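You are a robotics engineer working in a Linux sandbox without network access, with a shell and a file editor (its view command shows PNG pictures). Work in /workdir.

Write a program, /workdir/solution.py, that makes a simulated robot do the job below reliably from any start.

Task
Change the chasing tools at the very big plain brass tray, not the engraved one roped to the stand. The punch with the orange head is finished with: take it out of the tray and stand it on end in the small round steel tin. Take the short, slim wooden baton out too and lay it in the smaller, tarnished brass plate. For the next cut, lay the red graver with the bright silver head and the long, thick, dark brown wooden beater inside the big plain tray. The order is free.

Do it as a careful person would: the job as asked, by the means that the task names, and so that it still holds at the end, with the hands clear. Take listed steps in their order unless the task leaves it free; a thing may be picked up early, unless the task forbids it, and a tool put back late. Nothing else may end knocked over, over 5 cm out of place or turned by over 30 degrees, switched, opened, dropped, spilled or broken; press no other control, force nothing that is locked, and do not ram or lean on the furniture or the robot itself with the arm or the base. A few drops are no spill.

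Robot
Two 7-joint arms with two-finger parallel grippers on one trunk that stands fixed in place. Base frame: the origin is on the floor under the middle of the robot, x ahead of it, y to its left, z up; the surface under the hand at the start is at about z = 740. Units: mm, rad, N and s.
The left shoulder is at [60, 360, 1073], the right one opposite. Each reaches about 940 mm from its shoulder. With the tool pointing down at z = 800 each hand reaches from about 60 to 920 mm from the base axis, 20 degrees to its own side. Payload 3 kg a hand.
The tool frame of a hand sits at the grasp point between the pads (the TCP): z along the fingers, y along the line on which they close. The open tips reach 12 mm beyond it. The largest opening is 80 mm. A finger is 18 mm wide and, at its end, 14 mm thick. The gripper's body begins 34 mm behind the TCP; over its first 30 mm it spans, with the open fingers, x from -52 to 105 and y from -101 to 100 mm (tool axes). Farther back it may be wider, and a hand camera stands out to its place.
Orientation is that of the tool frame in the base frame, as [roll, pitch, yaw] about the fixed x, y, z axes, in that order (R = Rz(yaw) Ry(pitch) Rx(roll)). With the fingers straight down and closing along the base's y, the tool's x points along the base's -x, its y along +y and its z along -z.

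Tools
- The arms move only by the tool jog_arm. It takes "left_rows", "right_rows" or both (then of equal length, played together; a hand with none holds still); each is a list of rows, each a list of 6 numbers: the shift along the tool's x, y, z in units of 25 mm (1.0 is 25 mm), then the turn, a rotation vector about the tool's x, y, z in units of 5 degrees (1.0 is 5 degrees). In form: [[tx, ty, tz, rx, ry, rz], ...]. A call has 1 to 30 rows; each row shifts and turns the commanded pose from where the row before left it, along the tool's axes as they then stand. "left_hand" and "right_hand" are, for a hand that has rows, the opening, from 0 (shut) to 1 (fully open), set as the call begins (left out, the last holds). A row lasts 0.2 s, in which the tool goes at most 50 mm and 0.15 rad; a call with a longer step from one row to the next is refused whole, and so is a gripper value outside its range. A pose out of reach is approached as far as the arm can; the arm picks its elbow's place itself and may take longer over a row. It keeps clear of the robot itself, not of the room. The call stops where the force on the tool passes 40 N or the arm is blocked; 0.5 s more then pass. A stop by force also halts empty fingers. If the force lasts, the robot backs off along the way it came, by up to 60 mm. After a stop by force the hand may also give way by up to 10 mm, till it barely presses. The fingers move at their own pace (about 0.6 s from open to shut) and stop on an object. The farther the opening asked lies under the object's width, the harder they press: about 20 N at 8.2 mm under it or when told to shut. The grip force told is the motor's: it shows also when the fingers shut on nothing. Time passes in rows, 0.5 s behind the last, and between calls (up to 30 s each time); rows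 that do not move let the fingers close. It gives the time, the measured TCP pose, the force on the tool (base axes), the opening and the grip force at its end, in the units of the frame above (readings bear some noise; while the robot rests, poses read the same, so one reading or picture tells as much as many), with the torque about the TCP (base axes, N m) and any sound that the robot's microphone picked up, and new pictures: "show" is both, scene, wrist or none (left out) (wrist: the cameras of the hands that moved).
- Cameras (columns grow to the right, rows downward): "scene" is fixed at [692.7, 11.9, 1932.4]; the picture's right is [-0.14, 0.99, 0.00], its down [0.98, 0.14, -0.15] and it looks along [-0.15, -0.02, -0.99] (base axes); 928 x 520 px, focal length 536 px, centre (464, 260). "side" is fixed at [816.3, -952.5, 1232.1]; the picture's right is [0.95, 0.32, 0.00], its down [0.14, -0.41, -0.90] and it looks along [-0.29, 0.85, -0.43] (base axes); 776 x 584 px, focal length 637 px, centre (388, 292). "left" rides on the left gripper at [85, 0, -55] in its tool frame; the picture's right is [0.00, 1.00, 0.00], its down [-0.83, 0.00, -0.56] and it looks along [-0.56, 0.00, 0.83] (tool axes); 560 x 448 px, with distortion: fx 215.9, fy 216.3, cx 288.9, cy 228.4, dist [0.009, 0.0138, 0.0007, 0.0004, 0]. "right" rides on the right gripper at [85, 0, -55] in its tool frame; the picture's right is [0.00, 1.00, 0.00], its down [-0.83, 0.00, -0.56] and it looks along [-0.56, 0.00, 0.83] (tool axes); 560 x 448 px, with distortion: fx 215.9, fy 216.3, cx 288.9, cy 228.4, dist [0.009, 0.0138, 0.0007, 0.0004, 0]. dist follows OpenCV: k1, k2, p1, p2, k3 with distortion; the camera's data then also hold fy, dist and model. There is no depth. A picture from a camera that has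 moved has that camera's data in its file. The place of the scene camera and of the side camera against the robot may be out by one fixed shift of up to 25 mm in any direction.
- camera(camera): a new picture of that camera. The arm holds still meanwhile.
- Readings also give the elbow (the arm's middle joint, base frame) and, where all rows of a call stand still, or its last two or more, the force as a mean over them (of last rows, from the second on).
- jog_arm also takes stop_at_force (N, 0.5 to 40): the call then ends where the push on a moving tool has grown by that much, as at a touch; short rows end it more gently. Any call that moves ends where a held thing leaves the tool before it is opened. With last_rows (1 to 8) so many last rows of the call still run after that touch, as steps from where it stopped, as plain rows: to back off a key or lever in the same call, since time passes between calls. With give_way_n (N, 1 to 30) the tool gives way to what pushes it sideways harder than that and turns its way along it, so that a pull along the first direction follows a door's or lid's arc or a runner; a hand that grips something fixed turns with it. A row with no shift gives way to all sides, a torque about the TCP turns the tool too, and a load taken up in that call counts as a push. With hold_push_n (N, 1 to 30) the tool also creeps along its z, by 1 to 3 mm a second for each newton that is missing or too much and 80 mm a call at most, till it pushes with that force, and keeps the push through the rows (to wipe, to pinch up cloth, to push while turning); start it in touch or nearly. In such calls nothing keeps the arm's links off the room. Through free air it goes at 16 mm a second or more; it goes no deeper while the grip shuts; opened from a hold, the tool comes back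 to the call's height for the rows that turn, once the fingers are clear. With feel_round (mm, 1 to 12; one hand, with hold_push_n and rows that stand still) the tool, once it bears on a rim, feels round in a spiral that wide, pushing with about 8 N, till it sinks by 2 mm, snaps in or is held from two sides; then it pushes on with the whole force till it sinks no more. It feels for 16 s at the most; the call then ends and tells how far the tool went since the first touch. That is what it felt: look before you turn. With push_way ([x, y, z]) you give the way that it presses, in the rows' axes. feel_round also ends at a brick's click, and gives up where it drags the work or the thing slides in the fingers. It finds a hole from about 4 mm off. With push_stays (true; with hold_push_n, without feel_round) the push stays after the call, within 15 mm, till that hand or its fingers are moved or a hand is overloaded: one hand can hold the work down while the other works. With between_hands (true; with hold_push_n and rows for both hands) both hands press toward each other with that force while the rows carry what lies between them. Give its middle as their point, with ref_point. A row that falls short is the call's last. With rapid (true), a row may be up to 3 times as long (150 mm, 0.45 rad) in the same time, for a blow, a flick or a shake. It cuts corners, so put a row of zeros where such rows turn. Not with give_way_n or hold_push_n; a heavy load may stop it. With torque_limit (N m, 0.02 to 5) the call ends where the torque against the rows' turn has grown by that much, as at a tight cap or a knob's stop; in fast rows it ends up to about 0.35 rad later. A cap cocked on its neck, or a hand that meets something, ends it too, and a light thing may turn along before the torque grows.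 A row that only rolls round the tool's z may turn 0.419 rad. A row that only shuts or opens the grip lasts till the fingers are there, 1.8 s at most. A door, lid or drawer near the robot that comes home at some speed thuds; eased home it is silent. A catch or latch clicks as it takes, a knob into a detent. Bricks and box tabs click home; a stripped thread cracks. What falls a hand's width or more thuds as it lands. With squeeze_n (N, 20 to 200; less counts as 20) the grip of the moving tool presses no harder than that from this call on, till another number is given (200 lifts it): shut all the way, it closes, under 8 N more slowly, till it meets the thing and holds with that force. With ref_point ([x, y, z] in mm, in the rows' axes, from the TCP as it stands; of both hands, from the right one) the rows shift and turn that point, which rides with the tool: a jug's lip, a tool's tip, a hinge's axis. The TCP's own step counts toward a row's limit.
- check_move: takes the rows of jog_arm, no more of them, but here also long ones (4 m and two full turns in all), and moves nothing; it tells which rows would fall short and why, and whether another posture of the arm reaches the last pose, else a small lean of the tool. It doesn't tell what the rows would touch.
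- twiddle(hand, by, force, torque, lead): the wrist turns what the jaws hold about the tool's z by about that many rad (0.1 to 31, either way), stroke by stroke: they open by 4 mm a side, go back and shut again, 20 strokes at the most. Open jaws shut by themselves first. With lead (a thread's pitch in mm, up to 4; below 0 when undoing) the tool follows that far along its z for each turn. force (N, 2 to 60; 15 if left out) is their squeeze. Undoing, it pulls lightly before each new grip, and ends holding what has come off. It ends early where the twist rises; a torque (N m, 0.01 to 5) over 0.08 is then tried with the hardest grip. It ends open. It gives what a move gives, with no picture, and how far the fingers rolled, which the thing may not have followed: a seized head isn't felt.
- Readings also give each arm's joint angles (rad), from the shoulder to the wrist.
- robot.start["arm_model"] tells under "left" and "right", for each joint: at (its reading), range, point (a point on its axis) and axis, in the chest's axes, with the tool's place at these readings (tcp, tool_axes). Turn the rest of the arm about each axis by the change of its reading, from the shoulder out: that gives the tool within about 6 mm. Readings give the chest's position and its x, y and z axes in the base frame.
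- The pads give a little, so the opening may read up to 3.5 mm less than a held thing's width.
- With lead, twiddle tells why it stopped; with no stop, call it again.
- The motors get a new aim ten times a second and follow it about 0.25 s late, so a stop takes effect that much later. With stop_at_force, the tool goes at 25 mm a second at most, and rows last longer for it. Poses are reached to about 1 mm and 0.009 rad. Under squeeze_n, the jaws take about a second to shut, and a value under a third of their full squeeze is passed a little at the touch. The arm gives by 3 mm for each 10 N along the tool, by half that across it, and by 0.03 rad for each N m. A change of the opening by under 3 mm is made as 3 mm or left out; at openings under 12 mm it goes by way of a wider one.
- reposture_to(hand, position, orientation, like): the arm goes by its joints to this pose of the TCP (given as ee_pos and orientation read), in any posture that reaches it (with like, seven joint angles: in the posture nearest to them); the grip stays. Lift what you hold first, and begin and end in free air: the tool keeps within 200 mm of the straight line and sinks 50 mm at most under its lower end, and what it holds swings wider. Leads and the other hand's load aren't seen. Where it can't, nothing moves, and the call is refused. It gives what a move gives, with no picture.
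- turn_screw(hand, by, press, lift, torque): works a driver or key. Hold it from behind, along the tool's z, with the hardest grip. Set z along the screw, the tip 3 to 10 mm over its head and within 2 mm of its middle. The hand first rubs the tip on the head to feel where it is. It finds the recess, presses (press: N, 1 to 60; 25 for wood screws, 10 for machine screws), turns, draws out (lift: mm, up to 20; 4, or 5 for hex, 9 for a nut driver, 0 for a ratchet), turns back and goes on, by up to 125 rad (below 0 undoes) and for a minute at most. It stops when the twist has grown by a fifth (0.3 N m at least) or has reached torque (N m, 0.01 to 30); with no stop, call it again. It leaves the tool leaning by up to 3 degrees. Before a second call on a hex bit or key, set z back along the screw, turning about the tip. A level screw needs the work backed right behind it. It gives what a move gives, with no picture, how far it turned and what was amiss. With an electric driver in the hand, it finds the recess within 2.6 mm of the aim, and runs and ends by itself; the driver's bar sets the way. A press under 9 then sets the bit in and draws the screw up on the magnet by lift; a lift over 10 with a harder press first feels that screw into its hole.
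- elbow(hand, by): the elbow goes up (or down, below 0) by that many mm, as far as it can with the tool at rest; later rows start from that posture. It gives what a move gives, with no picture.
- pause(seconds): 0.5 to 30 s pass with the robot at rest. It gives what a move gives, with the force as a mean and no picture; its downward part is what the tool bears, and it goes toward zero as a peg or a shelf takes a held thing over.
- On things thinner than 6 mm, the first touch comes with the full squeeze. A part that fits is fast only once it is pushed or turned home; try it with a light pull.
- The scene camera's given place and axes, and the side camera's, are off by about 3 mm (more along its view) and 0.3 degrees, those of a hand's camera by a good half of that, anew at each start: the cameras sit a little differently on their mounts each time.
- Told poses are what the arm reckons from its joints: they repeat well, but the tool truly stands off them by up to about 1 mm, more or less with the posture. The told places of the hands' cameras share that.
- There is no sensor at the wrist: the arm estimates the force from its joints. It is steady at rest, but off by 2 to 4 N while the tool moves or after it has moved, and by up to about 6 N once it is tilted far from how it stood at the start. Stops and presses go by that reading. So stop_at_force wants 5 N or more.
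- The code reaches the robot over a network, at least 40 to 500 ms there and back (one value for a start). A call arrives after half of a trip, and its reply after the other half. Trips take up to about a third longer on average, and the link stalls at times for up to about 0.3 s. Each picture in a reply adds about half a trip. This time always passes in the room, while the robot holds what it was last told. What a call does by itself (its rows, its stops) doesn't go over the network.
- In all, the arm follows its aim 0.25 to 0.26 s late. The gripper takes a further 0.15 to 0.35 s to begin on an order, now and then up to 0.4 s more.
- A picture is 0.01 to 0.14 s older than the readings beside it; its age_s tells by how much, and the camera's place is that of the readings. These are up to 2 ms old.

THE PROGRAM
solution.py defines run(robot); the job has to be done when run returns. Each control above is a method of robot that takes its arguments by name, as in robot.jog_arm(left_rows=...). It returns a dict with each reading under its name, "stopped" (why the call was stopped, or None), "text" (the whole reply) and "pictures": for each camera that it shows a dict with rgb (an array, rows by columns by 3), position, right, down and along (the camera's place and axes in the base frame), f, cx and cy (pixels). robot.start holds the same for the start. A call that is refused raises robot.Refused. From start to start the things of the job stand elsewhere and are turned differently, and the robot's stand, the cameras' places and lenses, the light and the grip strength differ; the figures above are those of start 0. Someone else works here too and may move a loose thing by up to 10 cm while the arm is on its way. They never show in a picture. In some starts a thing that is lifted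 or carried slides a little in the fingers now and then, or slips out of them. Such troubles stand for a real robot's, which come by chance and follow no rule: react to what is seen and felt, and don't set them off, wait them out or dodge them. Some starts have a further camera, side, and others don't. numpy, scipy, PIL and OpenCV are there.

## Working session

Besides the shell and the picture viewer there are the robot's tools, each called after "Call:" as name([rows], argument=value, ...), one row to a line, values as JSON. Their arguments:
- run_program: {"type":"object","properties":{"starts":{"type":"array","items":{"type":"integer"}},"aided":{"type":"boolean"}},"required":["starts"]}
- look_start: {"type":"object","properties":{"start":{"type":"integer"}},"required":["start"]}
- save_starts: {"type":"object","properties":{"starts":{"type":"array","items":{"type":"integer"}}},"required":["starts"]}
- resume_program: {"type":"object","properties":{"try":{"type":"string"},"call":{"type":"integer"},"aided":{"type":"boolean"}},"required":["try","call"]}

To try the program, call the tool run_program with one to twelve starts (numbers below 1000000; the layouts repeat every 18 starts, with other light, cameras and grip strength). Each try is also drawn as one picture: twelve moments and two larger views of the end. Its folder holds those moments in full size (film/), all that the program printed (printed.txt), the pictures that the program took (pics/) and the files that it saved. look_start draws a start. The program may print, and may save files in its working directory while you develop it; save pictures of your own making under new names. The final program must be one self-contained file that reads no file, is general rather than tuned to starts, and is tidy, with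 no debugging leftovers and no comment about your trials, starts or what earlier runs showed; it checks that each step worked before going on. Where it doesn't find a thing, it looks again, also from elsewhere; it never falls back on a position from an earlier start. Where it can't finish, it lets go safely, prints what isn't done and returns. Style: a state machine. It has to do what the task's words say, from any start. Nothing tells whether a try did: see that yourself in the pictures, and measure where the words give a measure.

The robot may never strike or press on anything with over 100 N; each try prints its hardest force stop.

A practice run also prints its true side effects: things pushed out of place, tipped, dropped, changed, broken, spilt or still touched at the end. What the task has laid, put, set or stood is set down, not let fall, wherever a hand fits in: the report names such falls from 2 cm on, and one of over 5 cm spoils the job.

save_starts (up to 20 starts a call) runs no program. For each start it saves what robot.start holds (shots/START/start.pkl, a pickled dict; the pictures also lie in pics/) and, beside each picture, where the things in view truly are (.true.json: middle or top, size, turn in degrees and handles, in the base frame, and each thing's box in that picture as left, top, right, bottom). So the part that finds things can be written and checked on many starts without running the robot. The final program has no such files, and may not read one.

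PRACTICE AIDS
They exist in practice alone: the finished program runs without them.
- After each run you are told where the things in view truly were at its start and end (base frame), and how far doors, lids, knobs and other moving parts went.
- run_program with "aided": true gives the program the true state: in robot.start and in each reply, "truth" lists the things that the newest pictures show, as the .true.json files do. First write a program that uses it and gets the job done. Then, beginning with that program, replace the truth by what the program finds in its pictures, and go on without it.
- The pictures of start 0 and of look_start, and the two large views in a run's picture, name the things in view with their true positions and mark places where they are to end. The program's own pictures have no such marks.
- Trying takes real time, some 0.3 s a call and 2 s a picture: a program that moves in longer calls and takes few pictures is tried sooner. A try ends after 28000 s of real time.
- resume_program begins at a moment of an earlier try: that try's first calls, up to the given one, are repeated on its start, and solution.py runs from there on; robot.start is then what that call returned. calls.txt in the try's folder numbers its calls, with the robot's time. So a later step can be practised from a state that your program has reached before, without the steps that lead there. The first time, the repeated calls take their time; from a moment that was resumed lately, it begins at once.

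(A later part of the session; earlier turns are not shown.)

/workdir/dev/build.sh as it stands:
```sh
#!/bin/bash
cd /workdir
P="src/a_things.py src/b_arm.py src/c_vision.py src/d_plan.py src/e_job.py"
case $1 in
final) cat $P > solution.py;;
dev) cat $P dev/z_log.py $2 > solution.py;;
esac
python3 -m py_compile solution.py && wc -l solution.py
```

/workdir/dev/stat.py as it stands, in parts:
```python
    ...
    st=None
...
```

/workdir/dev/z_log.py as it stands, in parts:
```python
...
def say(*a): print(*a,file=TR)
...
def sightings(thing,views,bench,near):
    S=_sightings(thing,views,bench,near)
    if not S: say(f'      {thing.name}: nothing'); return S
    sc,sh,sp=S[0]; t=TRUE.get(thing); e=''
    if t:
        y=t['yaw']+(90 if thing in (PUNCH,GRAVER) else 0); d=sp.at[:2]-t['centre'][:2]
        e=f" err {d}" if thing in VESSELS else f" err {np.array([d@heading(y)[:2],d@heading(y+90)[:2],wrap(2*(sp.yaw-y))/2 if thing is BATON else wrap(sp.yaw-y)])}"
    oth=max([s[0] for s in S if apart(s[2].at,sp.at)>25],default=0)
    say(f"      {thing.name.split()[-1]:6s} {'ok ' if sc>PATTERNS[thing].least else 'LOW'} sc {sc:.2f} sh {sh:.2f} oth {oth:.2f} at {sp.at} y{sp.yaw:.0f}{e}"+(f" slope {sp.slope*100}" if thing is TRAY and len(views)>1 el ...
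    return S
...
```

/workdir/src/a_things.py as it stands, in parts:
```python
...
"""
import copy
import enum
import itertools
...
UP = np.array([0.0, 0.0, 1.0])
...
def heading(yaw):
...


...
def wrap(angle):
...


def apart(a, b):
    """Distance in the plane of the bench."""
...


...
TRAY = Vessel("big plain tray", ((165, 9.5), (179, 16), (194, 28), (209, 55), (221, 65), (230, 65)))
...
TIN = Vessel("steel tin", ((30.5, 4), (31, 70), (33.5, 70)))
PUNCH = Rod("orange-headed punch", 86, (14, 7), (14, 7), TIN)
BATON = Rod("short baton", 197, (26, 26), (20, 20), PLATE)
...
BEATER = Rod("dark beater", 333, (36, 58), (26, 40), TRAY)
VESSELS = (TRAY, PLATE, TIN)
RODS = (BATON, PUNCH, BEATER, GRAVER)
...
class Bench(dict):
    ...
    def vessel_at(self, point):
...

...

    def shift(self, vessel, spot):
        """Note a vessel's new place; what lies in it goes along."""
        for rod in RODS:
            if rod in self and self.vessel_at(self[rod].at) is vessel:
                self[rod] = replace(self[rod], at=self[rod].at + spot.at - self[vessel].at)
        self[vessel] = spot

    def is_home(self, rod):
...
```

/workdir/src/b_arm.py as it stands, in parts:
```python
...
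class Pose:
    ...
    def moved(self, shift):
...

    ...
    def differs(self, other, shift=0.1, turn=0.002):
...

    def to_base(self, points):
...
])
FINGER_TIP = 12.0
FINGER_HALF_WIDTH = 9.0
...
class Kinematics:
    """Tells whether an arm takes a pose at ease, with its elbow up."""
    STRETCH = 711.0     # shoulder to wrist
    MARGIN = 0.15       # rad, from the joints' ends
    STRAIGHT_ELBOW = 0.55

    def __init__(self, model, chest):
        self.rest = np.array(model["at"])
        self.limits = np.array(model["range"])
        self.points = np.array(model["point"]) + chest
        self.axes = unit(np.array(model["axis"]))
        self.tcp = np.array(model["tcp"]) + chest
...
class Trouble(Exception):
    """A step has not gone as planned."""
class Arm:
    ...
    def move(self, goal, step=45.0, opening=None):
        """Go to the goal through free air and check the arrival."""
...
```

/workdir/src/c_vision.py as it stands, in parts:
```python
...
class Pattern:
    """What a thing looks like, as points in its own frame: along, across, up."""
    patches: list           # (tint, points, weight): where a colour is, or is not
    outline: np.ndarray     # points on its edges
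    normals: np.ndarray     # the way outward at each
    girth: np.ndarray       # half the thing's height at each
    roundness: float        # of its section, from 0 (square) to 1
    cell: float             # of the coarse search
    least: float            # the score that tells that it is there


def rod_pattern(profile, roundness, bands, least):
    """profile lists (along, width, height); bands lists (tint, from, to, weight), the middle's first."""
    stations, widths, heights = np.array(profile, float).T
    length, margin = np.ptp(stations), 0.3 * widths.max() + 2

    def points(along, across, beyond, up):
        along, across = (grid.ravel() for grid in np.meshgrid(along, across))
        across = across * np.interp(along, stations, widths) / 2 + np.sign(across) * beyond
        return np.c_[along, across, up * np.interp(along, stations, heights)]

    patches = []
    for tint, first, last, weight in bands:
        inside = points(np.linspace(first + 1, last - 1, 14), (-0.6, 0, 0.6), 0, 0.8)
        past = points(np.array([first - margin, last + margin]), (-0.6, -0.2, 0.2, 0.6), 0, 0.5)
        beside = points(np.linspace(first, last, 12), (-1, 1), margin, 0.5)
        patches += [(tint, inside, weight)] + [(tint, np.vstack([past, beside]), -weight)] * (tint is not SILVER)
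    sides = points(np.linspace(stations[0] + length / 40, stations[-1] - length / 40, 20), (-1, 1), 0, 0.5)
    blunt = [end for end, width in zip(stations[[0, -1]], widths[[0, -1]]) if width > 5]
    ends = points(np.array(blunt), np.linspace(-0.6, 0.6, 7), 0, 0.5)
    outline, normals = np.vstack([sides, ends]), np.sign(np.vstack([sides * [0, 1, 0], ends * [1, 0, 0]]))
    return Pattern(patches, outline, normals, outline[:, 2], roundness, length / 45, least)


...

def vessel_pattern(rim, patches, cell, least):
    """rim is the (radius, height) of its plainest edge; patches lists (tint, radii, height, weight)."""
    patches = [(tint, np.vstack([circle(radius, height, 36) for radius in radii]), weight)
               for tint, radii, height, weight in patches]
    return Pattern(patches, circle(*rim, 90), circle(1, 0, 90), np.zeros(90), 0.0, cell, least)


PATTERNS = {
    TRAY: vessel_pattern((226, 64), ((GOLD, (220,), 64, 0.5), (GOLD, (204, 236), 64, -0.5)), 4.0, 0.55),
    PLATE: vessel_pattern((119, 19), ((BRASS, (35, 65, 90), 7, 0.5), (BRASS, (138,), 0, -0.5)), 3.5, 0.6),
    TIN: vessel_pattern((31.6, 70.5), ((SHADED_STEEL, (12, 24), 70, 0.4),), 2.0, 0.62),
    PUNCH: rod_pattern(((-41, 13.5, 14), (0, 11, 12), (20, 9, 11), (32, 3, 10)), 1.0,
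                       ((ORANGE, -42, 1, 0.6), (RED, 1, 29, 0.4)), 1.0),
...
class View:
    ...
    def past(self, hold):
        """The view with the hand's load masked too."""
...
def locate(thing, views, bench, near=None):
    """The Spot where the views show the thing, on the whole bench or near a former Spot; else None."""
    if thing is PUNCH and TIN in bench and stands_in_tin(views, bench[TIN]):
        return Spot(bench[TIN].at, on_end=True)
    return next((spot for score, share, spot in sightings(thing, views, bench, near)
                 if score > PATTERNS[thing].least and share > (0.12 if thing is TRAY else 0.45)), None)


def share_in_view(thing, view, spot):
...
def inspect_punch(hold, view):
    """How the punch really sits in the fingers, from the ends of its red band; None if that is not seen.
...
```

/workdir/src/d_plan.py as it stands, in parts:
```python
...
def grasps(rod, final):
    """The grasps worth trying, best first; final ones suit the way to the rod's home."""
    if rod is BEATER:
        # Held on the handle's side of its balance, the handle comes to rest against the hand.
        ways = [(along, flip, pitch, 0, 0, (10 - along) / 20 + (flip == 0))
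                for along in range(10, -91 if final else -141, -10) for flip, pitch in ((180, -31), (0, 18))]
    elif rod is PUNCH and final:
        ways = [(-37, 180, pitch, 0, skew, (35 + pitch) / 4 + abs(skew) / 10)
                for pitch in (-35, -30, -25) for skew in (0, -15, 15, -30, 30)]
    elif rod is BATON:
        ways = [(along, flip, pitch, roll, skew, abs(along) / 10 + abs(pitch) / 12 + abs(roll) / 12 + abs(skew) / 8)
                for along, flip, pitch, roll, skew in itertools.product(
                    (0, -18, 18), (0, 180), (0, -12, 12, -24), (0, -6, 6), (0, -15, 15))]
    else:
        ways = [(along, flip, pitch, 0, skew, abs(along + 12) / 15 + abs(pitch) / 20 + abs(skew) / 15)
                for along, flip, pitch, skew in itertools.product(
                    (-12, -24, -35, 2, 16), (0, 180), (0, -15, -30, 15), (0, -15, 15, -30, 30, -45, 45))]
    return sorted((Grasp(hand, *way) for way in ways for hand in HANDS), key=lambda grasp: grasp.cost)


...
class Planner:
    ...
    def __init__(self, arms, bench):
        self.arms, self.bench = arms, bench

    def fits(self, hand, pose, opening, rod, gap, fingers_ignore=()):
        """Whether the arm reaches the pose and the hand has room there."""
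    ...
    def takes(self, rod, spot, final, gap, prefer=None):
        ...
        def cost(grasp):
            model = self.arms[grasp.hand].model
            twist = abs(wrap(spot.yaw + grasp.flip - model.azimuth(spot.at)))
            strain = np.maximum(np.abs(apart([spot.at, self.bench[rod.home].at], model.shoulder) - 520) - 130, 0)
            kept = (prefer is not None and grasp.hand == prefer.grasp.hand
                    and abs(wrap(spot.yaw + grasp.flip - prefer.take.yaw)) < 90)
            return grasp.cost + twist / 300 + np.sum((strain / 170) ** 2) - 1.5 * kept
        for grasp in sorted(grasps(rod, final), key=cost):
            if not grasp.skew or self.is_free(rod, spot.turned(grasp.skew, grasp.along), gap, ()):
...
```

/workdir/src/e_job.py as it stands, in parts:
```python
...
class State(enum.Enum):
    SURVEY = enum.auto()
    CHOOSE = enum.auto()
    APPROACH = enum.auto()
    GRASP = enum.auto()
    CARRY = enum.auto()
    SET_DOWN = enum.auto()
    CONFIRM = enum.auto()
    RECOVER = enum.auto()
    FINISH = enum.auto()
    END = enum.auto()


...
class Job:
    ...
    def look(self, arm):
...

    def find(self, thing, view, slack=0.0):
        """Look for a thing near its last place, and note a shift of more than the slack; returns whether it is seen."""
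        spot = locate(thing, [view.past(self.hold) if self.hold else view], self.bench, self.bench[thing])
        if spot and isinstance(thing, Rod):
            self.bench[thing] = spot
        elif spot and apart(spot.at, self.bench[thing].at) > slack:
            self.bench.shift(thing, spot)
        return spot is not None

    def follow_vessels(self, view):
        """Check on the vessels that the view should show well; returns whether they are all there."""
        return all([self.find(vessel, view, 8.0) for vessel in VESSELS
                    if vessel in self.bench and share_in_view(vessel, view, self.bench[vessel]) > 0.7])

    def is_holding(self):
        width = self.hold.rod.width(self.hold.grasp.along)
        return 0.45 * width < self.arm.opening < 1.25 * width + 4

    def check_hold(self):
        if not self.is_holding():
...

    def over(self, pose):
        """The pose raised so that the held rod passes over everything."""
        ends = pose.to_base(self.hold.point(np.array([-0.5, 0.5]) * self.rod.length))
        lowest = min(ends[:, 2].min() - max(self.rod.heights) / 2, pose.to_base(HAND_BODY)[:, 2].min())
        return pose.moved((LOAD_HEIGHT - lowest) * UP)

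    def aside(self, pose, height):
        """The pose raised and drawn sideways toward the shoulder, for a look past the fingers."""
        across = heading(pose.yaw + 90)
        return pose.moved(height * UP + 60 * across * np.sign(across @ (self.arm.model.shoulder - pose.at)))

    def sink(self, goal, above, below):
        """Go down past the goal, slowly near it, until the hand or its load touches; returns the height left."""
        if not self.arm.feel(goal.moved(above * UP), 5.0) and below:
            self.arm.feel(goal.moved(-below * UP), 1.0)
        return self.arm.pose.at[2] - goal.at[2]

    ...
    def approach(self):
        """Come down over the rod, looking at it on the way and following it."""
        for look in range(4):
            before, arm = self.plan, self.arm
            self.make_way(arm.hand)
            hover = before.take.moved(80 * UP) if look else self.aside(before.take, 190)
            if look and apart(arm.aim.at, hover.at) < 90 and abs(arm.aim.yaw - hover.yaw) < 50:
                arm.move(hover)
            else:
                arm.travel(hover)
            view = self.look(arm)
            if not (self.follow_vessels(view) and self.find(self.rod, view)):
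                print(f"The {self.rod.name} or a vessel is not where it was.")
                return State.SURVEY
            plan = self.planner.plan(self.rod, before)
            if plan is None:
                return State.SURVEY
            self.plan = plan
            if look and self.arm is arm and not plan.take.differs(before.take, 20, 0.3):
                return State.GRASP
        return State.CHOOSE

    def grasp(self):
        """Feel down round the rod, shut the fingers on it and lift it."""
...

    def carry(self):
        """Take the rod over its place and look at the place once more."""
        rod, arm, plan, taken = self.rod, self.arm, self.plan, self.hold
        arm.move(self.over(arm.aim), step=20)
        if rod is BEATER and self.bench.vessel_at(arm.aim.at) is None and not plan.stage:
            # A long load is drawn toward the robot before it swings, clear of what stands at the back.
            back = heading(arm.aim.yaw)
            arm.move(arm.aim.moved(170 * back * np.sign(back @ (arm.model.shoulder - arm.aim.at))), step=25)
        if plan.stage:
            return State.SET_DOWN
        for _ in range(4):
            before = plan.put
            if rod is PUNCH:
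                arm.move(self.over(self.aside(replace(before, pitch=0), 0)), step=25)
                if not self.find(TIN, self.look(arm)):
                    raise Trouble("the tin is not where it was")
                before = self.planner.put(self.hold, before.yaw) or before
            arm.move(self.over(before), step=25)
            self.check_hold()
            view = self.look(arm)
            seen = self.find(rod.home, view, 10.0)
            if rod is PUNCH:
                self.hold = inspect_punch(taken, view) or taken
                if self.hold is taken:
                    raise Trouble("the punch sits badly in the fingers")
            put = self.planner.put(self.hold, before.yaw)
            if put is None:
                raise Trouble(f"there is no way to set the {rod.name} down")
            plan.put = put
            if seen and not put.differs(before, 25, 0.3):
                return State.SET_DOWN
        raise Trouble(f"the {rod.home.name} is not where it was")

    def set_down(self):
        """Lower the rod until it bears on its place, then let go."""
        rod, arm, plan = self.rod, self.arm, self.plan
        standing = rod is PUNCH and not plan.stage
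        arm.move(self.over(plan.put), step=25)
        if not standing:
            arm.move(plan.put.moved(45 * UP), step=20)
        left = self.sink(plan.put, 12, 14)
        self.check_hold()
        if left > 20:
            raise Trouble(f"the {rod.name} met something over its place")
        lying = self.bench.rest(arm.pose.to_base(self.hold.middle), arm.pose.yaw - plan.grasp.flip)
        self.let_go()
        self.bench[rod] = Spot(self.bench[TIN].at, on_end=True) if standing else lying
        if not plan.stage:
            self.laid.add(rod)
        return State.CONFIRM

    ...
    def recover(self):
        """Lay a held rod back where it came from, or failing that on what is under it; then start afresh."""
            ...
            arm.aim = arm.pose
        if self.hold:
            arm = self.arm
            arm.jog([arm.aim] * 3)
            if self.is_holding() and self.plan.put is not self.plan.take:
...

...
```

```bash
cd /workdir && python3 - <<'EOF'
s=open('src/b_arm.py').read()
s=s.replace("MARGIN = 0.15 ","MARGIN = 0.09 ")
s=s.replace("FINGER_TIP = 12.0","CAMERA = np.array([85.0, 0.0, -55.0])\nFINGER_TIP = 12.0")
open('src/b_arm.py','w').write(s)

s=open('src/c_vision.py').read()
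s=s.replace('''    least: float            # the score that tells that it is there
''','''    least: float            # the score that tells that it is there
    glimpse: float          # the least share of its outline to judge by
''')
s=s.replace("roundness, length / 45, least)","roundness, length / 45, least, 0.5)")
s=s.replace("def vessel_pattern(rim, patches, cell, least):","def vessel_pattern(rim, patches, cell, least, glimpse):").replace("0.0, cell, least)","0.0, cell, least, glimpse)")
s=s.replace("4.0, 0.55)","4.0, 0.55, 0.13)").replace("3.5, 0.6)","3.5, 0.6, 0.3)").replace("2.0, 0.62)","2.0, 0.62, 0.35)")
s=s.replace("share > (0.12 if thing is TRAY else 0.45))","share > PATTERNS[thing].glimpse)")
open('src/c_vision.py','w').write(s)

s=open('src/d_plan.py').read()
s=s.replace('''        ways = [(along, flip, pitch, 0, 0, (10 - along) / 20 + (flip == 0))
                for along in range(10, -91 if final else -141, -10) for flip, pitch in ((180, -31), (0, 18))]
''','''        ways = [(along, flip, pitch, 0, skew, (10 - along) / 20 + 5 * (flip == 0) + abs(skew) / 2)
                for along, (flip, pitch), skew in itertools.product(
                    range(10, -91 if final else -141, -10), ((180, -31), (0, 18)), (0, -8, 8))]
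''')
s=s.replace('''        self.arms, self.bench = arms, bench
''','''        self.arms, self.bench = arms, bench
        self.setbacks = collections.Counter()       # by rod, hand and flip
''')
s=s.replace('''            return grasp.cost + twist / 300 + np.sum((strain / 170) ** 2) - 1.5 * kept
''','''            setbacks = self.setbacks[rod, grasp.hand, grasp.flip]
            return grasp.cost + twist / 300 + np.sum((strain / 170) ** 2) - 1.5 * kept + setbacks
''')
open('src/d_plan.py','w').write(s)
s=open('src/a_things.py').read()
s=s.replace("import copy\n","import collections\nimport copy\n")
open('src/a_things.py','w').write(s)

s=open('src/e_job.py').read()
a=s.index('    def find(self'); b=s.index('    def is_holding')
s=s[:a]+'''    def find(self, thing, view, slack=0.0):
        """Look for a thing near its last place and note a shift of more than the slack; returns whether it is seen."""
        known = self.bench[thing]
        spot = locate(thing, [view.past(self.hold) if self.hold else view], self.bench, known)
        if spot and (apart(spot.at, known.at) >= slack or abs(wrap(2 * (spot.yaw - known.yaw))) > slack):
            self.bench.shift(thing, spot)
        return spot is not None

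    def misses(self, vessel, view, share, slack):
        """Whether the view should show that share of the vessel, and does not."""
        expected = share_in_view(vessel, view.past(self.hold) if self.hold else view, self.bench[vessel])
        return expected > share and not self.find(vessel, view, slack)

    def follow(self, rod, view, slack=0.0):
        """Follow the rod and the vessels that are well in view; returns whether they are all there."""
        lost = [self.misses(vessel, view, 0.7, 9.0) for vessel in VESSELS if vessel in self.bench]
        return self.find(rod, view, slack) and not any(lost)

'''+s[b:]
a=s.index('    def aside'); b=s.index('    def sink')
s=s[:a]+'''    def aside(self, pose):
        """The pose drawn sideways toward the shoulder, for a look past the fingers."""
        across = heading(pose.yaw + 90)
        return pose.moved(60 * across * np.sign(across @ (self.arm.model.shoulder - pose.at)))

    def lookout(self, height):
        """A pose that high over the take, drawn back till the camera shows the rod's near end."""
        pose, spot = self.plan.take.moved(height * UP), self.bench[self.rod]
        eye, ahead = pose.to_base(CAMERA) - spot.at, heading(pose.yaw)
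        nearest = eye @ ahead + eye[2] * np.tan(np.radians(pose.pitch - 8))
        return pose.moved(-max(0.0, nearest + self.rod.length / 2) * ahead)

'''+s[b:]
s=s.replace("hover = before.take.moved(80 * UP) if look else self.aside(before.take, 190)","hover = self.lookout(80) if look else self.aside(self.lookout(190))")
s=s.replace('''            view = self.look(arm)
            if not (self.follow_vessels(view) and self.find(self.rod, view)):
''','''            # A long rod is placed best from afar: from near by, only a plain shift counts.
            if not self.follow(self.rod, self.look(arm), 12.0 if look and self.rod in (BATON, BEATER) else 0.0):
''')
s=s.replace('''        view = self.look(arm)
        seen = self.follow_vessels(view) and self.find(rod, view)
''','''        seen = self.follow(rod, self.look(arm))
''')
a=s.index('    def carry'); b=s.index('    def set_down')
s=s[:a]+'''    def carry(self):
        """Lift the rod over everything and take it to its place."""
        arm, put = self.arm, self.plan.put
        arm.move(self.over(arm.aim), step=20)
        if self.rod is BEATER and apart(arm.aim.at, put.at) > 150:
            # The long load leaves and enters the open bench lengthwise, clear of what stands at the back.
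            for pose in [self.over(pose) for pose in (arm.aim, put) if self.bench.vessel_at(pose.at) is None]:
                back = heading(pose.yaw)
                arm.move(pose.moved(170 * back * np.sign(back @ (arm.model.shoulder - pose.at))), step=25)
        self.check_hold()
        return State.SET_DOWN if self.plan.stage else State.AIM

    def aim(self):
        """Look at the vessel once more, and at how the punch sits in the fingers, till the place is settled."""
        rod, arm, plan, taken = self.rod, self.arm, self.plan, self.hold
        for _ in range(4):
            before = plan.put
            lookout = self.over(self.aside(replace(before, pitch=0)) if rod is PUNCH else before)
            for rise in (0, 110):
                arm.move(lookout.moved(rise * UP), step=25)
                self.check_hold()
                if not self.misses(rod.home, self.look(arm), 1.2 * PATTERNS[rod.home].glimpse, 10 * (rod is not PUNCH)):
                    break
            else:
                raise Trouble(f"the {rod.home.name} is not where it was")
            self.replan_put()
            if rod is PUNCH:
                before = plan.put
                arm.move(self.over(before), step=25)
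                self.check_hold()
                view = self.look(arm)
                self.hold = inspect_punch(taken, view) or taken
                if self.hold is taken:
                    raise Trouble("the punch sits badly in the fingers")
                if self.misses(TIN, view, 0.42, 10):
                    continue
                self.replan_put()
            if not plan.put.differs(before, 25, 0.3):
                return State.SET_DOWN
        raise Trouble(f"the {rod.home.name} does not stay put")

'''+s[b:]
s=s.replace('''    def over(self, pose):''','''    def replan_put(self):
        put = self.planner.put(self.hold, self.plan.put.yaw)
        if put is None:
            raise Trouble(f"there is no way to set the {self.rod.name} down")
        self.plan.put = put

    def over(self, pose):''')
s=s.replace("    SET_DOWN = enum.auto()","    AIM = enum.auto()\n    SET_DOWN = enum.auto()")
s=s.replace('''        if self.hold:
            arm = self.arm
''','''        if self.plan and not self.surveyed:
            self.planner.setbacks[self.rod, self.plan.grasp.hand, self.plan.grasp.flip] += 1
        if self.hold:
            arm = self.arm
''')
open('src/e_job.py','w').write(s)
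s=open('src/a_things.py').read()
s=s.replace('''    def shift(self, vessel, spot):
        """Note a vessel's new place; what lies in it goes along."""
        for rod in RODS:
            if rod in self and self.vessel_at(self[rod].at) is vessel:
                self[rod] = replace(self[rod], at=self[rod].at + spot.at - self[vessel].at)
        self[vessel] = spot
''','''    def shift(self, thing, spot):
        """Note a thing's new place; what lies in it goes along."""
        for rod in RODS:
            if rod in self and self.vessel_at(self[rod].at) is thing:
                self[rod] = replace(self[rod], at=self[rod].at + spot.at - self[thing].at)
        self[thing] = spot
''')
open('src/a_things.py','w').write(s)
EOF
dev/build.sh dev; python3 dev/plantest.py | grep -E "beater|NONE" | cut -c1-100 | sort | uniq -c
```

```text
1304 solution.py
      1    beater   left  s  10 flip 180 p -31 r  0 sk   0 take y -145 | put [519.7 348.2 775.1] y -125 p-31
      1    beater   left  s  10 flip 180 p -31 r  0 sk   0 take y -145 | put [521.1 297.1 775.2] y -135 p-31
      2    beater   left  s  10 flip 180 p -31 r  0 sk   0 take y -145 | put [522.2 245.7 775.2] y -145 p-31
      1    beater   left  s  10 flip 180 p -31 r  0 sk   0 take y -145 | put [571.1 347.1 775.2] y -135 p-31
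      1    beater   left  s  10 flip 180 p -31 r  0 sk   0 take y -145 | put [571.1 397.1 775.2] y -135 p-31
      2    beater   left  s  10 flip 180 p -31 r  0 sk   0 take y -145 | put [572.2 345.7 775.2] y -145 p-31
      1    beater   left  s -70 flip 180 p -31 r  0 sk   0 take y -145 | put [564.5 290.5 769.9] y -135 p-31
      3    beater   right s  10 flip 180 p -31 r  0 sk   0 take y  215 | put [572.2 245.7 775.2] y  215 p-31
      5    beater   right s  10 flip 180 p -31 r  0 sk   0 take y  215 | put [572.2 295.7 775.2] y  215 p-31
      1    beater   right s -30 flip 180 p -31 r  0 sk   0 take y  215 | put [589.4 272.8 772.4] y  215 p-31
```

Call:
run_program(starts=[210,215,221,226,234,239])

```text
start 210: the program ran to its end; ended at 245 s after 112 calls; force stops 0; side effects: none; picture: runs/016_start210/film.png
truly, at the start (base frame, mm): orange-headed punch middle [488.0, 240.0, 751.0], turned -90.0 degrees; punch tin middle [514.0, -115.0, 775.0], turned -14.0 degrees; short wooden baton middle [560.0, 130.0, 760.0], turned 0.0 degrees; tarnished brass plate middle [476.0, -351.0, 751.0], turned -16.0 degrees; red graver middle [430.0, -129.0, 745.0], turned 0.0 degrees; big blank tray middle [564.0, 240.0, 775.0], turned -90.0 degrees; dark wooden beater middle [826.0, -39.0, 766.0], turned 35.0 degrees
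truly, at the end (base frame, mm): orange-headed punch middle [508.0, -99.0, 785.0], turned -161.0 degrees; punch tin middle [514.0, -115.0, 775.0], turned -14.0 degrees; short wooden baton middle [474.0, -353.0, 758.0], turned 0.0 degrees; tarnished brass plate middle [476.0, -351.0, 751.0], turned -16.0 degrees; red graver middle [511.0, 331.0, 753.0], turned -46.0 degrees; big blank tray middle [564.0, 240.0, 775.0], turned -90.0 degrees; dark wooden beater middle [561.0, 239.0, 770.0], turned 34.0 degrees
truly, parts that move: phone clamp jaw slides from 0 (shut) to 18 (open) mm: -0.1 at the start, -0.1 to -0.1 on the way, -0.1 at the end

start 215: the program ran to its end; ended at 387 s after 146 calls; force stops 0; side effects: none; picture: runs/016_start215/film.png
truly, at the start (base frame, mm): orange-headed punch middle [488.0, 240.0, 751.0], turned -90.0 degrees; punch tin middle [544.0, -68.0, 775.0], turned 154.0 degrees; short wooden baton middle [560.0, 130.0, 760.0], turned 0.0 degrees; tarnished brass plate middle [500.0, -300.0, 751.0], turned -90.0 degrees; red graver middle [430.0, -129.0, 745.0], turned 0.0 degrees; big blank tray middle [564.0, 240.0, 775.0], turned -90.0 degrees; dark wooden beater middle [826.0, -39.0, 766.0], turned 35.0 degrees; power bank middle [711.0, 536.0, 749.0], turned -180.0 degrees
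truly, at the end (base frame, mm): orange-headed punch middle [540.0, -52.0, 785.0], turned -159.0 degrees; punch tin middle [544.0, -68.0, 775.0], turned 154.0 degrees; short wooden baton middle [502.0, -301.0, 758.0], turned 1.0 degrees; tarnished brass plate middle [500.0, -300.0, 751.0], turned -90.0 degrees; red graver middle [610.0, 153.0, 756.0], turned 0.0 degrees; big blank tray middle [564.0, 240.0, 775.0], turned -90.0 degrees; dark wooden beater middle [564.0, 241.0, 770.0], turned 35.0 degrees
The dark beater or a vessel is not where it was.
The dark beater or a vessel is not where it was.

start 221: the program ran to its end; ended at 248 s after 113 calls; force stops 0; side effects: none; picture: runs/016_start221/film.png
truly, at the start (base frame, mm): orange-headed punch middle [438.0, 340.0, 751.0], turned -90.0 degrees; punch tin middle [516.0, -30.0, 775.0], turned 2.0 degrees; short wooden baton middle [510.0, 230.0, 760.0], turned 0.0 degrees; tarnished brass plate middle [424.0, -404.0, 751.0], turned 5.0 degrees; red graver middle [380.0, -29.0, 745.0], turned 0.0 degrees; big blank tray middle [514.0, 340.0, 775.0], turned -90.0 degrees; dark wooden beater middle [776.0, 61.0, 766.0], turned 35.0 degrees; black footed tray middle [796.0, -345.0, 799.0], turned 0.0 degrees; power bank middle [661.0, 636.0, 749.0], turned -180.0 degrees; black footed tray middle [797.0, -342.0, 782.0], turned -45.0 degrees; black-headed punch middle [802.0, -56.0, 744.0], turned 70.0 degrees
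truly, at the end (base frame, mm): orange-headed punch middle [511.0, -14.0, 785.0], turned -159.0 degrees; punch tin middle [516.0, -30.0, 775.0], turned 2.0 degrees; short wooden baton middle [426.0, -408.0, 758.0], turned -1.0 degrees; tarnished brass plate middle [424.0, -404.0, 751.0], turned 5.0 degrees; red graver middle [605.0, 342.0, 757.0], turned -31.0 degrees; big blank tray middle [514.0, 340.0, 775.0], turned -90.0 degrees; dark wooden beater middle [510.0, 338.0, 770.0], turned 55.0 degrees
truly, parts that move: phone clamp jaw slides from 0 (shut) to 18 (open) mm: -0.1 at the start, -0.1 to -0.1 on the way, -0.1 at the end

start 226: the program ran to its end; ended at 335 s after 142 calls; force stops 0; side effects: none; picture: runs/016_start226/film.png
truly, at the start (base frame, mm): orange-headed punch middle [488.0, 390.0, 751.0], turned -90.0 degrees; punch tin middle [516.0, 99.0, 775.0], turned -81.0 degrees; short wooden baton middle [560.0, 280.0, 760.0], turned 0.0 degrees; tarnished brass plate middle [445.0, -321.0, 751.0], turned -45.0 degrees; red graver middle [430.0, 21.0, 745.0], turned 0.0 degrees; big blank tray middle [564.0, 390.0, 775.0], turned -90.0 degrees; dark wooden beater middle [826.0, 111.0, 766.0], turned 35.0 degrees; black footed tray middle [846.0, -295.0, 799.0], turned 0.0 degrees; black footed tray middle [847.0, -292.0, 782.0], turned -45.0 degrees; black footed tray middle [848.0, -290.0, 765.0], turned -90.0 degrees; black-headed punch middle [852.0, -6.0, 744.0], turned 70.0 degrees
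truly, at the end (base frame, mm): orange-headed punch middle [507.0, 112.0, 785.0], turned -149.0 degrees; punch tin middle [516.0, 99.0, 775.0], turned -81.0 degrees; short wooden baton middle [447.0, -325.0, 758.0], turned -1.0 degrees; tarnished brass plate middle [445.0, -321.0, 751.0], turned -45.0 degrees; red graver middle [458.0, 390.0, 751.0], turned -1.0 degrees; big blank tray middle [564.0, 390.0, 775.0], turned -90.0 degrees; dark wooden beater middle [564.0, 394.0, 770.0], turned 55.0 degrees

start 234: the program ran to its end; ended at 255 s after 113 calls; force stops 0; side effects: none; picture: runs/016_start234/film.png
truly, at the start (base frame, mm): orange-headed punch middle [488.0, 240.0, 751.0], turned -90.0 degrees; punch tin middle [528.0, -122.0, 775.0], turned 108.0 degrees; short wooden baton middle [560.0, 130.0, 760.0], turned 0.0 degrees; tarnished brass plate middle [462.0, -370.0, 751.0], turned 159.0 degrees; red graver middle [430.0, -129.0, 745.0], turned 0.0 degrees; big blank tray middle [564.0, 240.0, 775.0], turned -90.0 degrees; dark wooden beater middle [826.0, -39.0, 766.0], turned 35.0 degrees; black footed tray middle [846.0, -444.0, 799.0], turned 0.0 degrees; black footed tray middle [847.0, -442.0, 782.0], turned -45.0 degrees; black footed tray middle [848.0, -440.0, 765.0], turned -90.0 degrees; black-headed punch middle [852.0, -155.0, 744.0], turned 70.0 degrees
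truly, at the end (base frame, mm): orange-headed punch middle [522.0, -104.0, 786.0], turned -159.0 degrees; punch tin middle [528.0, -122.0, 775.0], turned 108.0 degrees; short wooden baton middle [464.0, -371.0, 758.0], turned 0.0 degrees; tarnished brass plate middle [462.0, -370.0, 751.0], turned 159.0 degrees; red graver middle [640.0, 228.0, 757.0], turned -78.0 degrees; big blank tray middle [564.0, 240.0, 775.0], turned -90.0 degrees; dark wooden beater middle [564.0, 239.0, 771.0], turned 30.0 degrees

start 239: the program ran to its end; ended at 244 s after 113 calls; force stops 0; side effects: none; picture: runs/016_start239/film.png
truly, at the start (base frame, mm): orange-headed punch middle [438.0, 340.0, 751.0], turned -90.0 degrees; punch tin middle [516.0, -30.0, 775.0], turned 2.0 degrees; short wooden baton middle [510.0, 230.0, 760.0], turned 0.0 degrees; tarnished brass plate middle [424.0, -404.0, 751.0], turned 5.0 degrees; red graver middle [380.0, -29.0, 745.0], turned 0.0 degrees; big blank tray middle [514.0, 340.0, 775.0], turned -90.0 degrees; dark wooden beater middle [776.0, 61.0, 766.0], turned 35.0 degrees; black footed tray middle [796.0, -345.0, 799.0], turned 0.0 degrees; black footed tray middle [797.0, -342.0, 782.0], turned -45.0 degrees; black-headed punch middle [802.0, -56.0, 744.0], turned 70.0 degrees; black footed tray middle [798.0, -340.0, 765.0], turned -90.0 degrees
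truly, at the end (base frame, mm): orange-headed punch middle [512.0, -15.0, 785.0], turned -161.0 degrees; punch tin middle [516.0, -30.0, 775.0], turned 2.0 degrees; short wooden baton middle [425.0, -409.0, 758.0], turned -1.0 degrees; tarnished brass plate middle [424.0, -404.0, 751.0], turned 5.0 degrees; red graver middle [579.0, 361.0, 756.0], turned -48.0 degrees; big blank tray middle [514.0, 340.0, 775.0], turned -90.0 degrees; dark wooden beater middle [502.0, 330.0, 772.0], turned 54.0 degrees
truly, parts that move: phone clamp jaw slides from 0 (shut) to 18 (open) mm: -0.1 at the start, -0.1 to -0.1 on the way, -0.1 at the end
```

```bash
cd /workdir; python3 dev/stat.py '016*'; grep -A8 "APPROACH dark" runs/016_start215/trace.txt | cut -c1-120; grep -A16 "APPROACH dark" runs/016_start239/trace.txt | cut -c1-120; grep -h "hold " runs/016*/trace.txt
```

```text
baton  APPROA n 12 sc 1.06 1.12 1.22 sh 1.00 oth 0.79
baton  CONFIR n  6 sc 1.30 1.31 1.38 sh 1.00 oth 0.54
baton  SURVEY n 14 sc 1.07 1.12 1.25 sh 1.00 oth 0.96
beater APPROA n 16 sc 0.84 0.90 1.12 sh 0.72 oth 0.69
beater CONFIR n  6 sc 0.90 0.93 1.06 sh 0.87 oth 0.75
beater SURVEY n 14 sc 1.03 1.11 1.14 sh 1.00 oth 0.82
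graver APPROA n 12 sc 1.47 1.49 1.50 sh 1.00 oth 0.46
graver CONFIR n  6 sc 1.42 1.44 1.46 sh 1.00 oth 0.68
graver SURVEY n 14 sc 1.02 1.19 1.35 sh 1.00 oth 0.83
plate  AIM    n  6 sc 0.82 0.83 0.88 sh 0.71 oth 0.29
plate  APPROA n  4 sc 0.76 0.80 0.90 sh 0.71 oth 0.28
plate  CONFIR n  6 sc 0.88 0.88 0.90 sh 1.00 oth 0.19
plate  SURVEY n 14 sc 1.00 1.01 1.06 sh 1.00 oth 0.41
punch  APPROA n 14 sc 1.37 1.49 1.51 sh 1.00 oth 0.91
punch  CONFIR n  1 sc 1.41 1.41 1.41 sh 1.00 oth 0.84
punch  SURVEY n  6 sc 1.27 1.29 1.31 sh 1.00 oth 0.87
tin    AIM    n 12 sc 0.84 0.98 1.00 sh 0.47 oth 0.54
tin    APPROA n 15 sc 0.74 0.94 0.97 sh 0.70 oth 0.45
tin    CONFIR n 11 sc 0.66 0.75 0.83 sh 0.72 oth 0.58
tin    SURVEY n 14 sc 0.80 0.84 0.89 sh 1.00 oth 0.56
tray   AIM    n 12 sc 0.73 0.73 0.79 sh 0.18 oth 0.38
tray   SURVEY n 14 sc 0.94 0.98 1.06 sh 0.97 oth 0.40
('~left baton', 'GRASP') 6 [-0.8 -0.5 -0.1  0.2  0.2]
('~left baton', 'SET_DOWN') 6 [0.3 0.7 1.3 2.2 2.8]
('~left beater', 'GRASP') 6 [-0.7 -0.6 -0.3 -0.1  0. ]
('~left beater', 'SET_DOWN') 6 [-1.4 -1.2 -0.9 -0.3 -0.2]
('~left graver', 'GRASP') 6 [-5.1 -4.9 -4.8 -4.3 -4.1]
('~left graver', 'SET_DOWN') 6 [-2.  -1.7 -0.9  0.1  0.3]
('~left punch', 'GRASP') 7 [-2.2 -2.  -1.6 -0.1  0.3]
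('~left punch', 'SET_DOWN') 7 [-3.8 -3.5 -1.1 -0.5 -0.3]
[ 141.3] APPROACH dark beater right at [549.6 -79.  939.7] y110 p-10 w79.7
    look 13
      beater ok  sc 1.11 sh 1.00 oth 0.69 at [827.1 -39.8 744. ] y34
    look 14
      beater LOW sc 0.87 sh 0.72 oth 0.30 at [831.6 -36.5 744. ] y35
[ 152.8] SURVEY 
    look 15
    look 16
    look 17
--
[ 179.1] APPROACH dark beater right at [ 600.   -79.4 1099.9] y0 p-5 w79.7
    look 19
      beater ok  sc 1.15 sh 1.00 oth 0.23 at [828.3 -39.7 744. ] y35
    look 20
      beater LOW sc 0.84 sh 0.72 oth 0.21 at [830.3 -37.3 744. ] y34
[ 207.6] SURVEY 
    look 21
    look 22
    look 23
--
[ 234.8] APPROACH dark beater right at [ 599.4  -81.1 1100.8] y0 p-5 w79.7
    look 25
      beater ok  sc 1.13 sh 1.00 oth 0.23 at [827.3 -40.2 744. ] y35
    look 26
      beater ok  sc 0.92 sh 0.72 oth 0.30 at [827.3 -39.1 744. ] y35
[ 259.8] GRASP dark beater right at [835.3 -33.7 849.7] y215 p-31 w79.7 s10 flip180 p-31 r0 sk0 stage False
      left -0.7 stopped None
[ 270.1] CARRY dark beater right at [834.8 -34.7 793.8] y215 p-31 w48.3
[ 274.9] AIM dark beater right at [ 694.8 -132.2  897.3] y215 p-31 w48.3
[ 124.7] APPROACH dark beater left at [ 229.4  649.7 1100.3] y55 p-0 w79.9
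    look 13
      beater ok  sc 1.15 sh 1.00 oth 0.00 at [777.2  59.3 744. ] y35
    look 14
      beater ok  sc 0.94 sh 0.76 oth 0.00 at [789.2  66.  744. ] y35
[ 137.0] GRASP dark beater left at [785.2  65.2 849.4] y-145 p-31 w79.9 s10 flip180 p-31 r0 sk0 stage False
      left -0.1 stopped None
[ 145.9] CARRY dark beater left at [797.7  71.6 793.8] y-145 p-31 w49.9
[ 150.3] AIM dark beater left at [657.3 -24.4 897.1] y-145 p-31 w49.9
    look 15
      tray   ok  sc 0.73 sh 0.42 oth 0.26 at [511.4 344.6 740. ] y0
[ 154.9] SET_DOWN dark beater left at [515.4 346.5 897.1] y-126 p-31 w49.9
      left -0.2 stopped stopped in row 16 (left hand): the f
[ 167.2] CONFIRM dark beater left at [515.8 347.7 824.5] y-126 p-31 w65.8
    look 16
      beater ok  sc 1.12 sh 0.87 oth 0.75 at [502.8 331.3 749.3] y54
[ 168.6] CHOOSE 
      hold slide -0.7 lean 11.4 middle [ 512.  -105.9  915.1] None
      hold slide 0.1 lean 9.3 middle [542.1 -58.3 913.9] None
      hold slide 2.7 lean 10.6 middle [515.  -21.8 912.8] None
      hold slide 1.4 lean 11.8 middle [511.6 107.  913.8] None
      hold slide 2.0 lean 14.3 middle [ 525.2 -115.8  913. ] None
      hold slide 1.3 lean 11.2 middle [516.2 -23.9 913.3] None
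```

```bash
cd /workdir && python3 - <<'EOF'
s=open('src/e_job.py').read()
a=s.index('    def lookout'); b=s.index('    def sink')
s=s[:a]+'''    def lookout(self, height):
        """A pose that high over the take, shifted along the rod till the camera shows both its ends."""
        rod, pose = self.rod, self.plan.take.moved(height * UP)
        eye, ahead = pose.to_base(CAMERA) - self.bench[rod].at - max(rod.heights) * UP, heading(pose.yaw)
        nearest, farthest = eye @ ahead + eye[2] * np.tan(np.radians(np.minimum(pose.pitch + FIELD_OF_VIEW, 80)))
        return pose.moved(min(max(0.0, rod.length / 2 - farthest), -rod.length / 2 - nearest) * ahead)

'''+s[b:]
s=s.replace("hover = self.lookout(80) if look else self.aside(self.lookout(190))","hover = self.lookout(max(80, min(130, 0.6 * self.rod.length))) if look else self.aside(self.lookout(190))")
s=s.replace('''            # A long rod is placed best from afar: from near by, only a plain shift counts.
            if not self.follow(self.rod, self.look(arm), 12.0 if look and self.rod in (BATON, BEATER) else 0.0):
''','''            if not self.follow(self.rod, self.look(arm)):
''')
s=s.replace("def follow(self, rod, view, slack=0.0):","def follow(self, rod, view):").replace("return self.find(rod, view, slack) and not any(lost)","return self.find(rod, view) and not any(lost)")
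s=s.replace("if spot and (apart(spot.at, known.at) >= slack or abs(wrap(2 * (spot.yaw - known.yaw))) > slack):","if spot and apart(spot.at, known.at) >= slack:")
open('src/e_job.py','w').write(s)
s=open('src/b_arm.py').read()
s=s.replace("FINGER_TIP = 12.0","FIELD_OF_VIEW = np.array([-8.0, 68.0])      # of the camera, from the way that the fingers point\nFINGER_TIP = 12.0")
open('src/b_arm.py','w').write(s)
s=open('dev/z_log.py').read()
s=s.replace("oth=max([s[0] for s in S if apart(s[2].at,sp.at)>25],default=0)","oth,oat=max([(s[0],tuple(s[2].at[:2].round().astype(int).tolist())) for s in S if apart(s[2].at,sp.at)>25 and s[1]>PATTERNS[thing].glimpse],default=(0,0))\n    if oth>0.9*PATTERNS[thing].least: say('        other at',oat)")
open('dev/z_log.py','w').write(s)
EOF
dev/build.sh dev
```

```text
1305 solution.py
```

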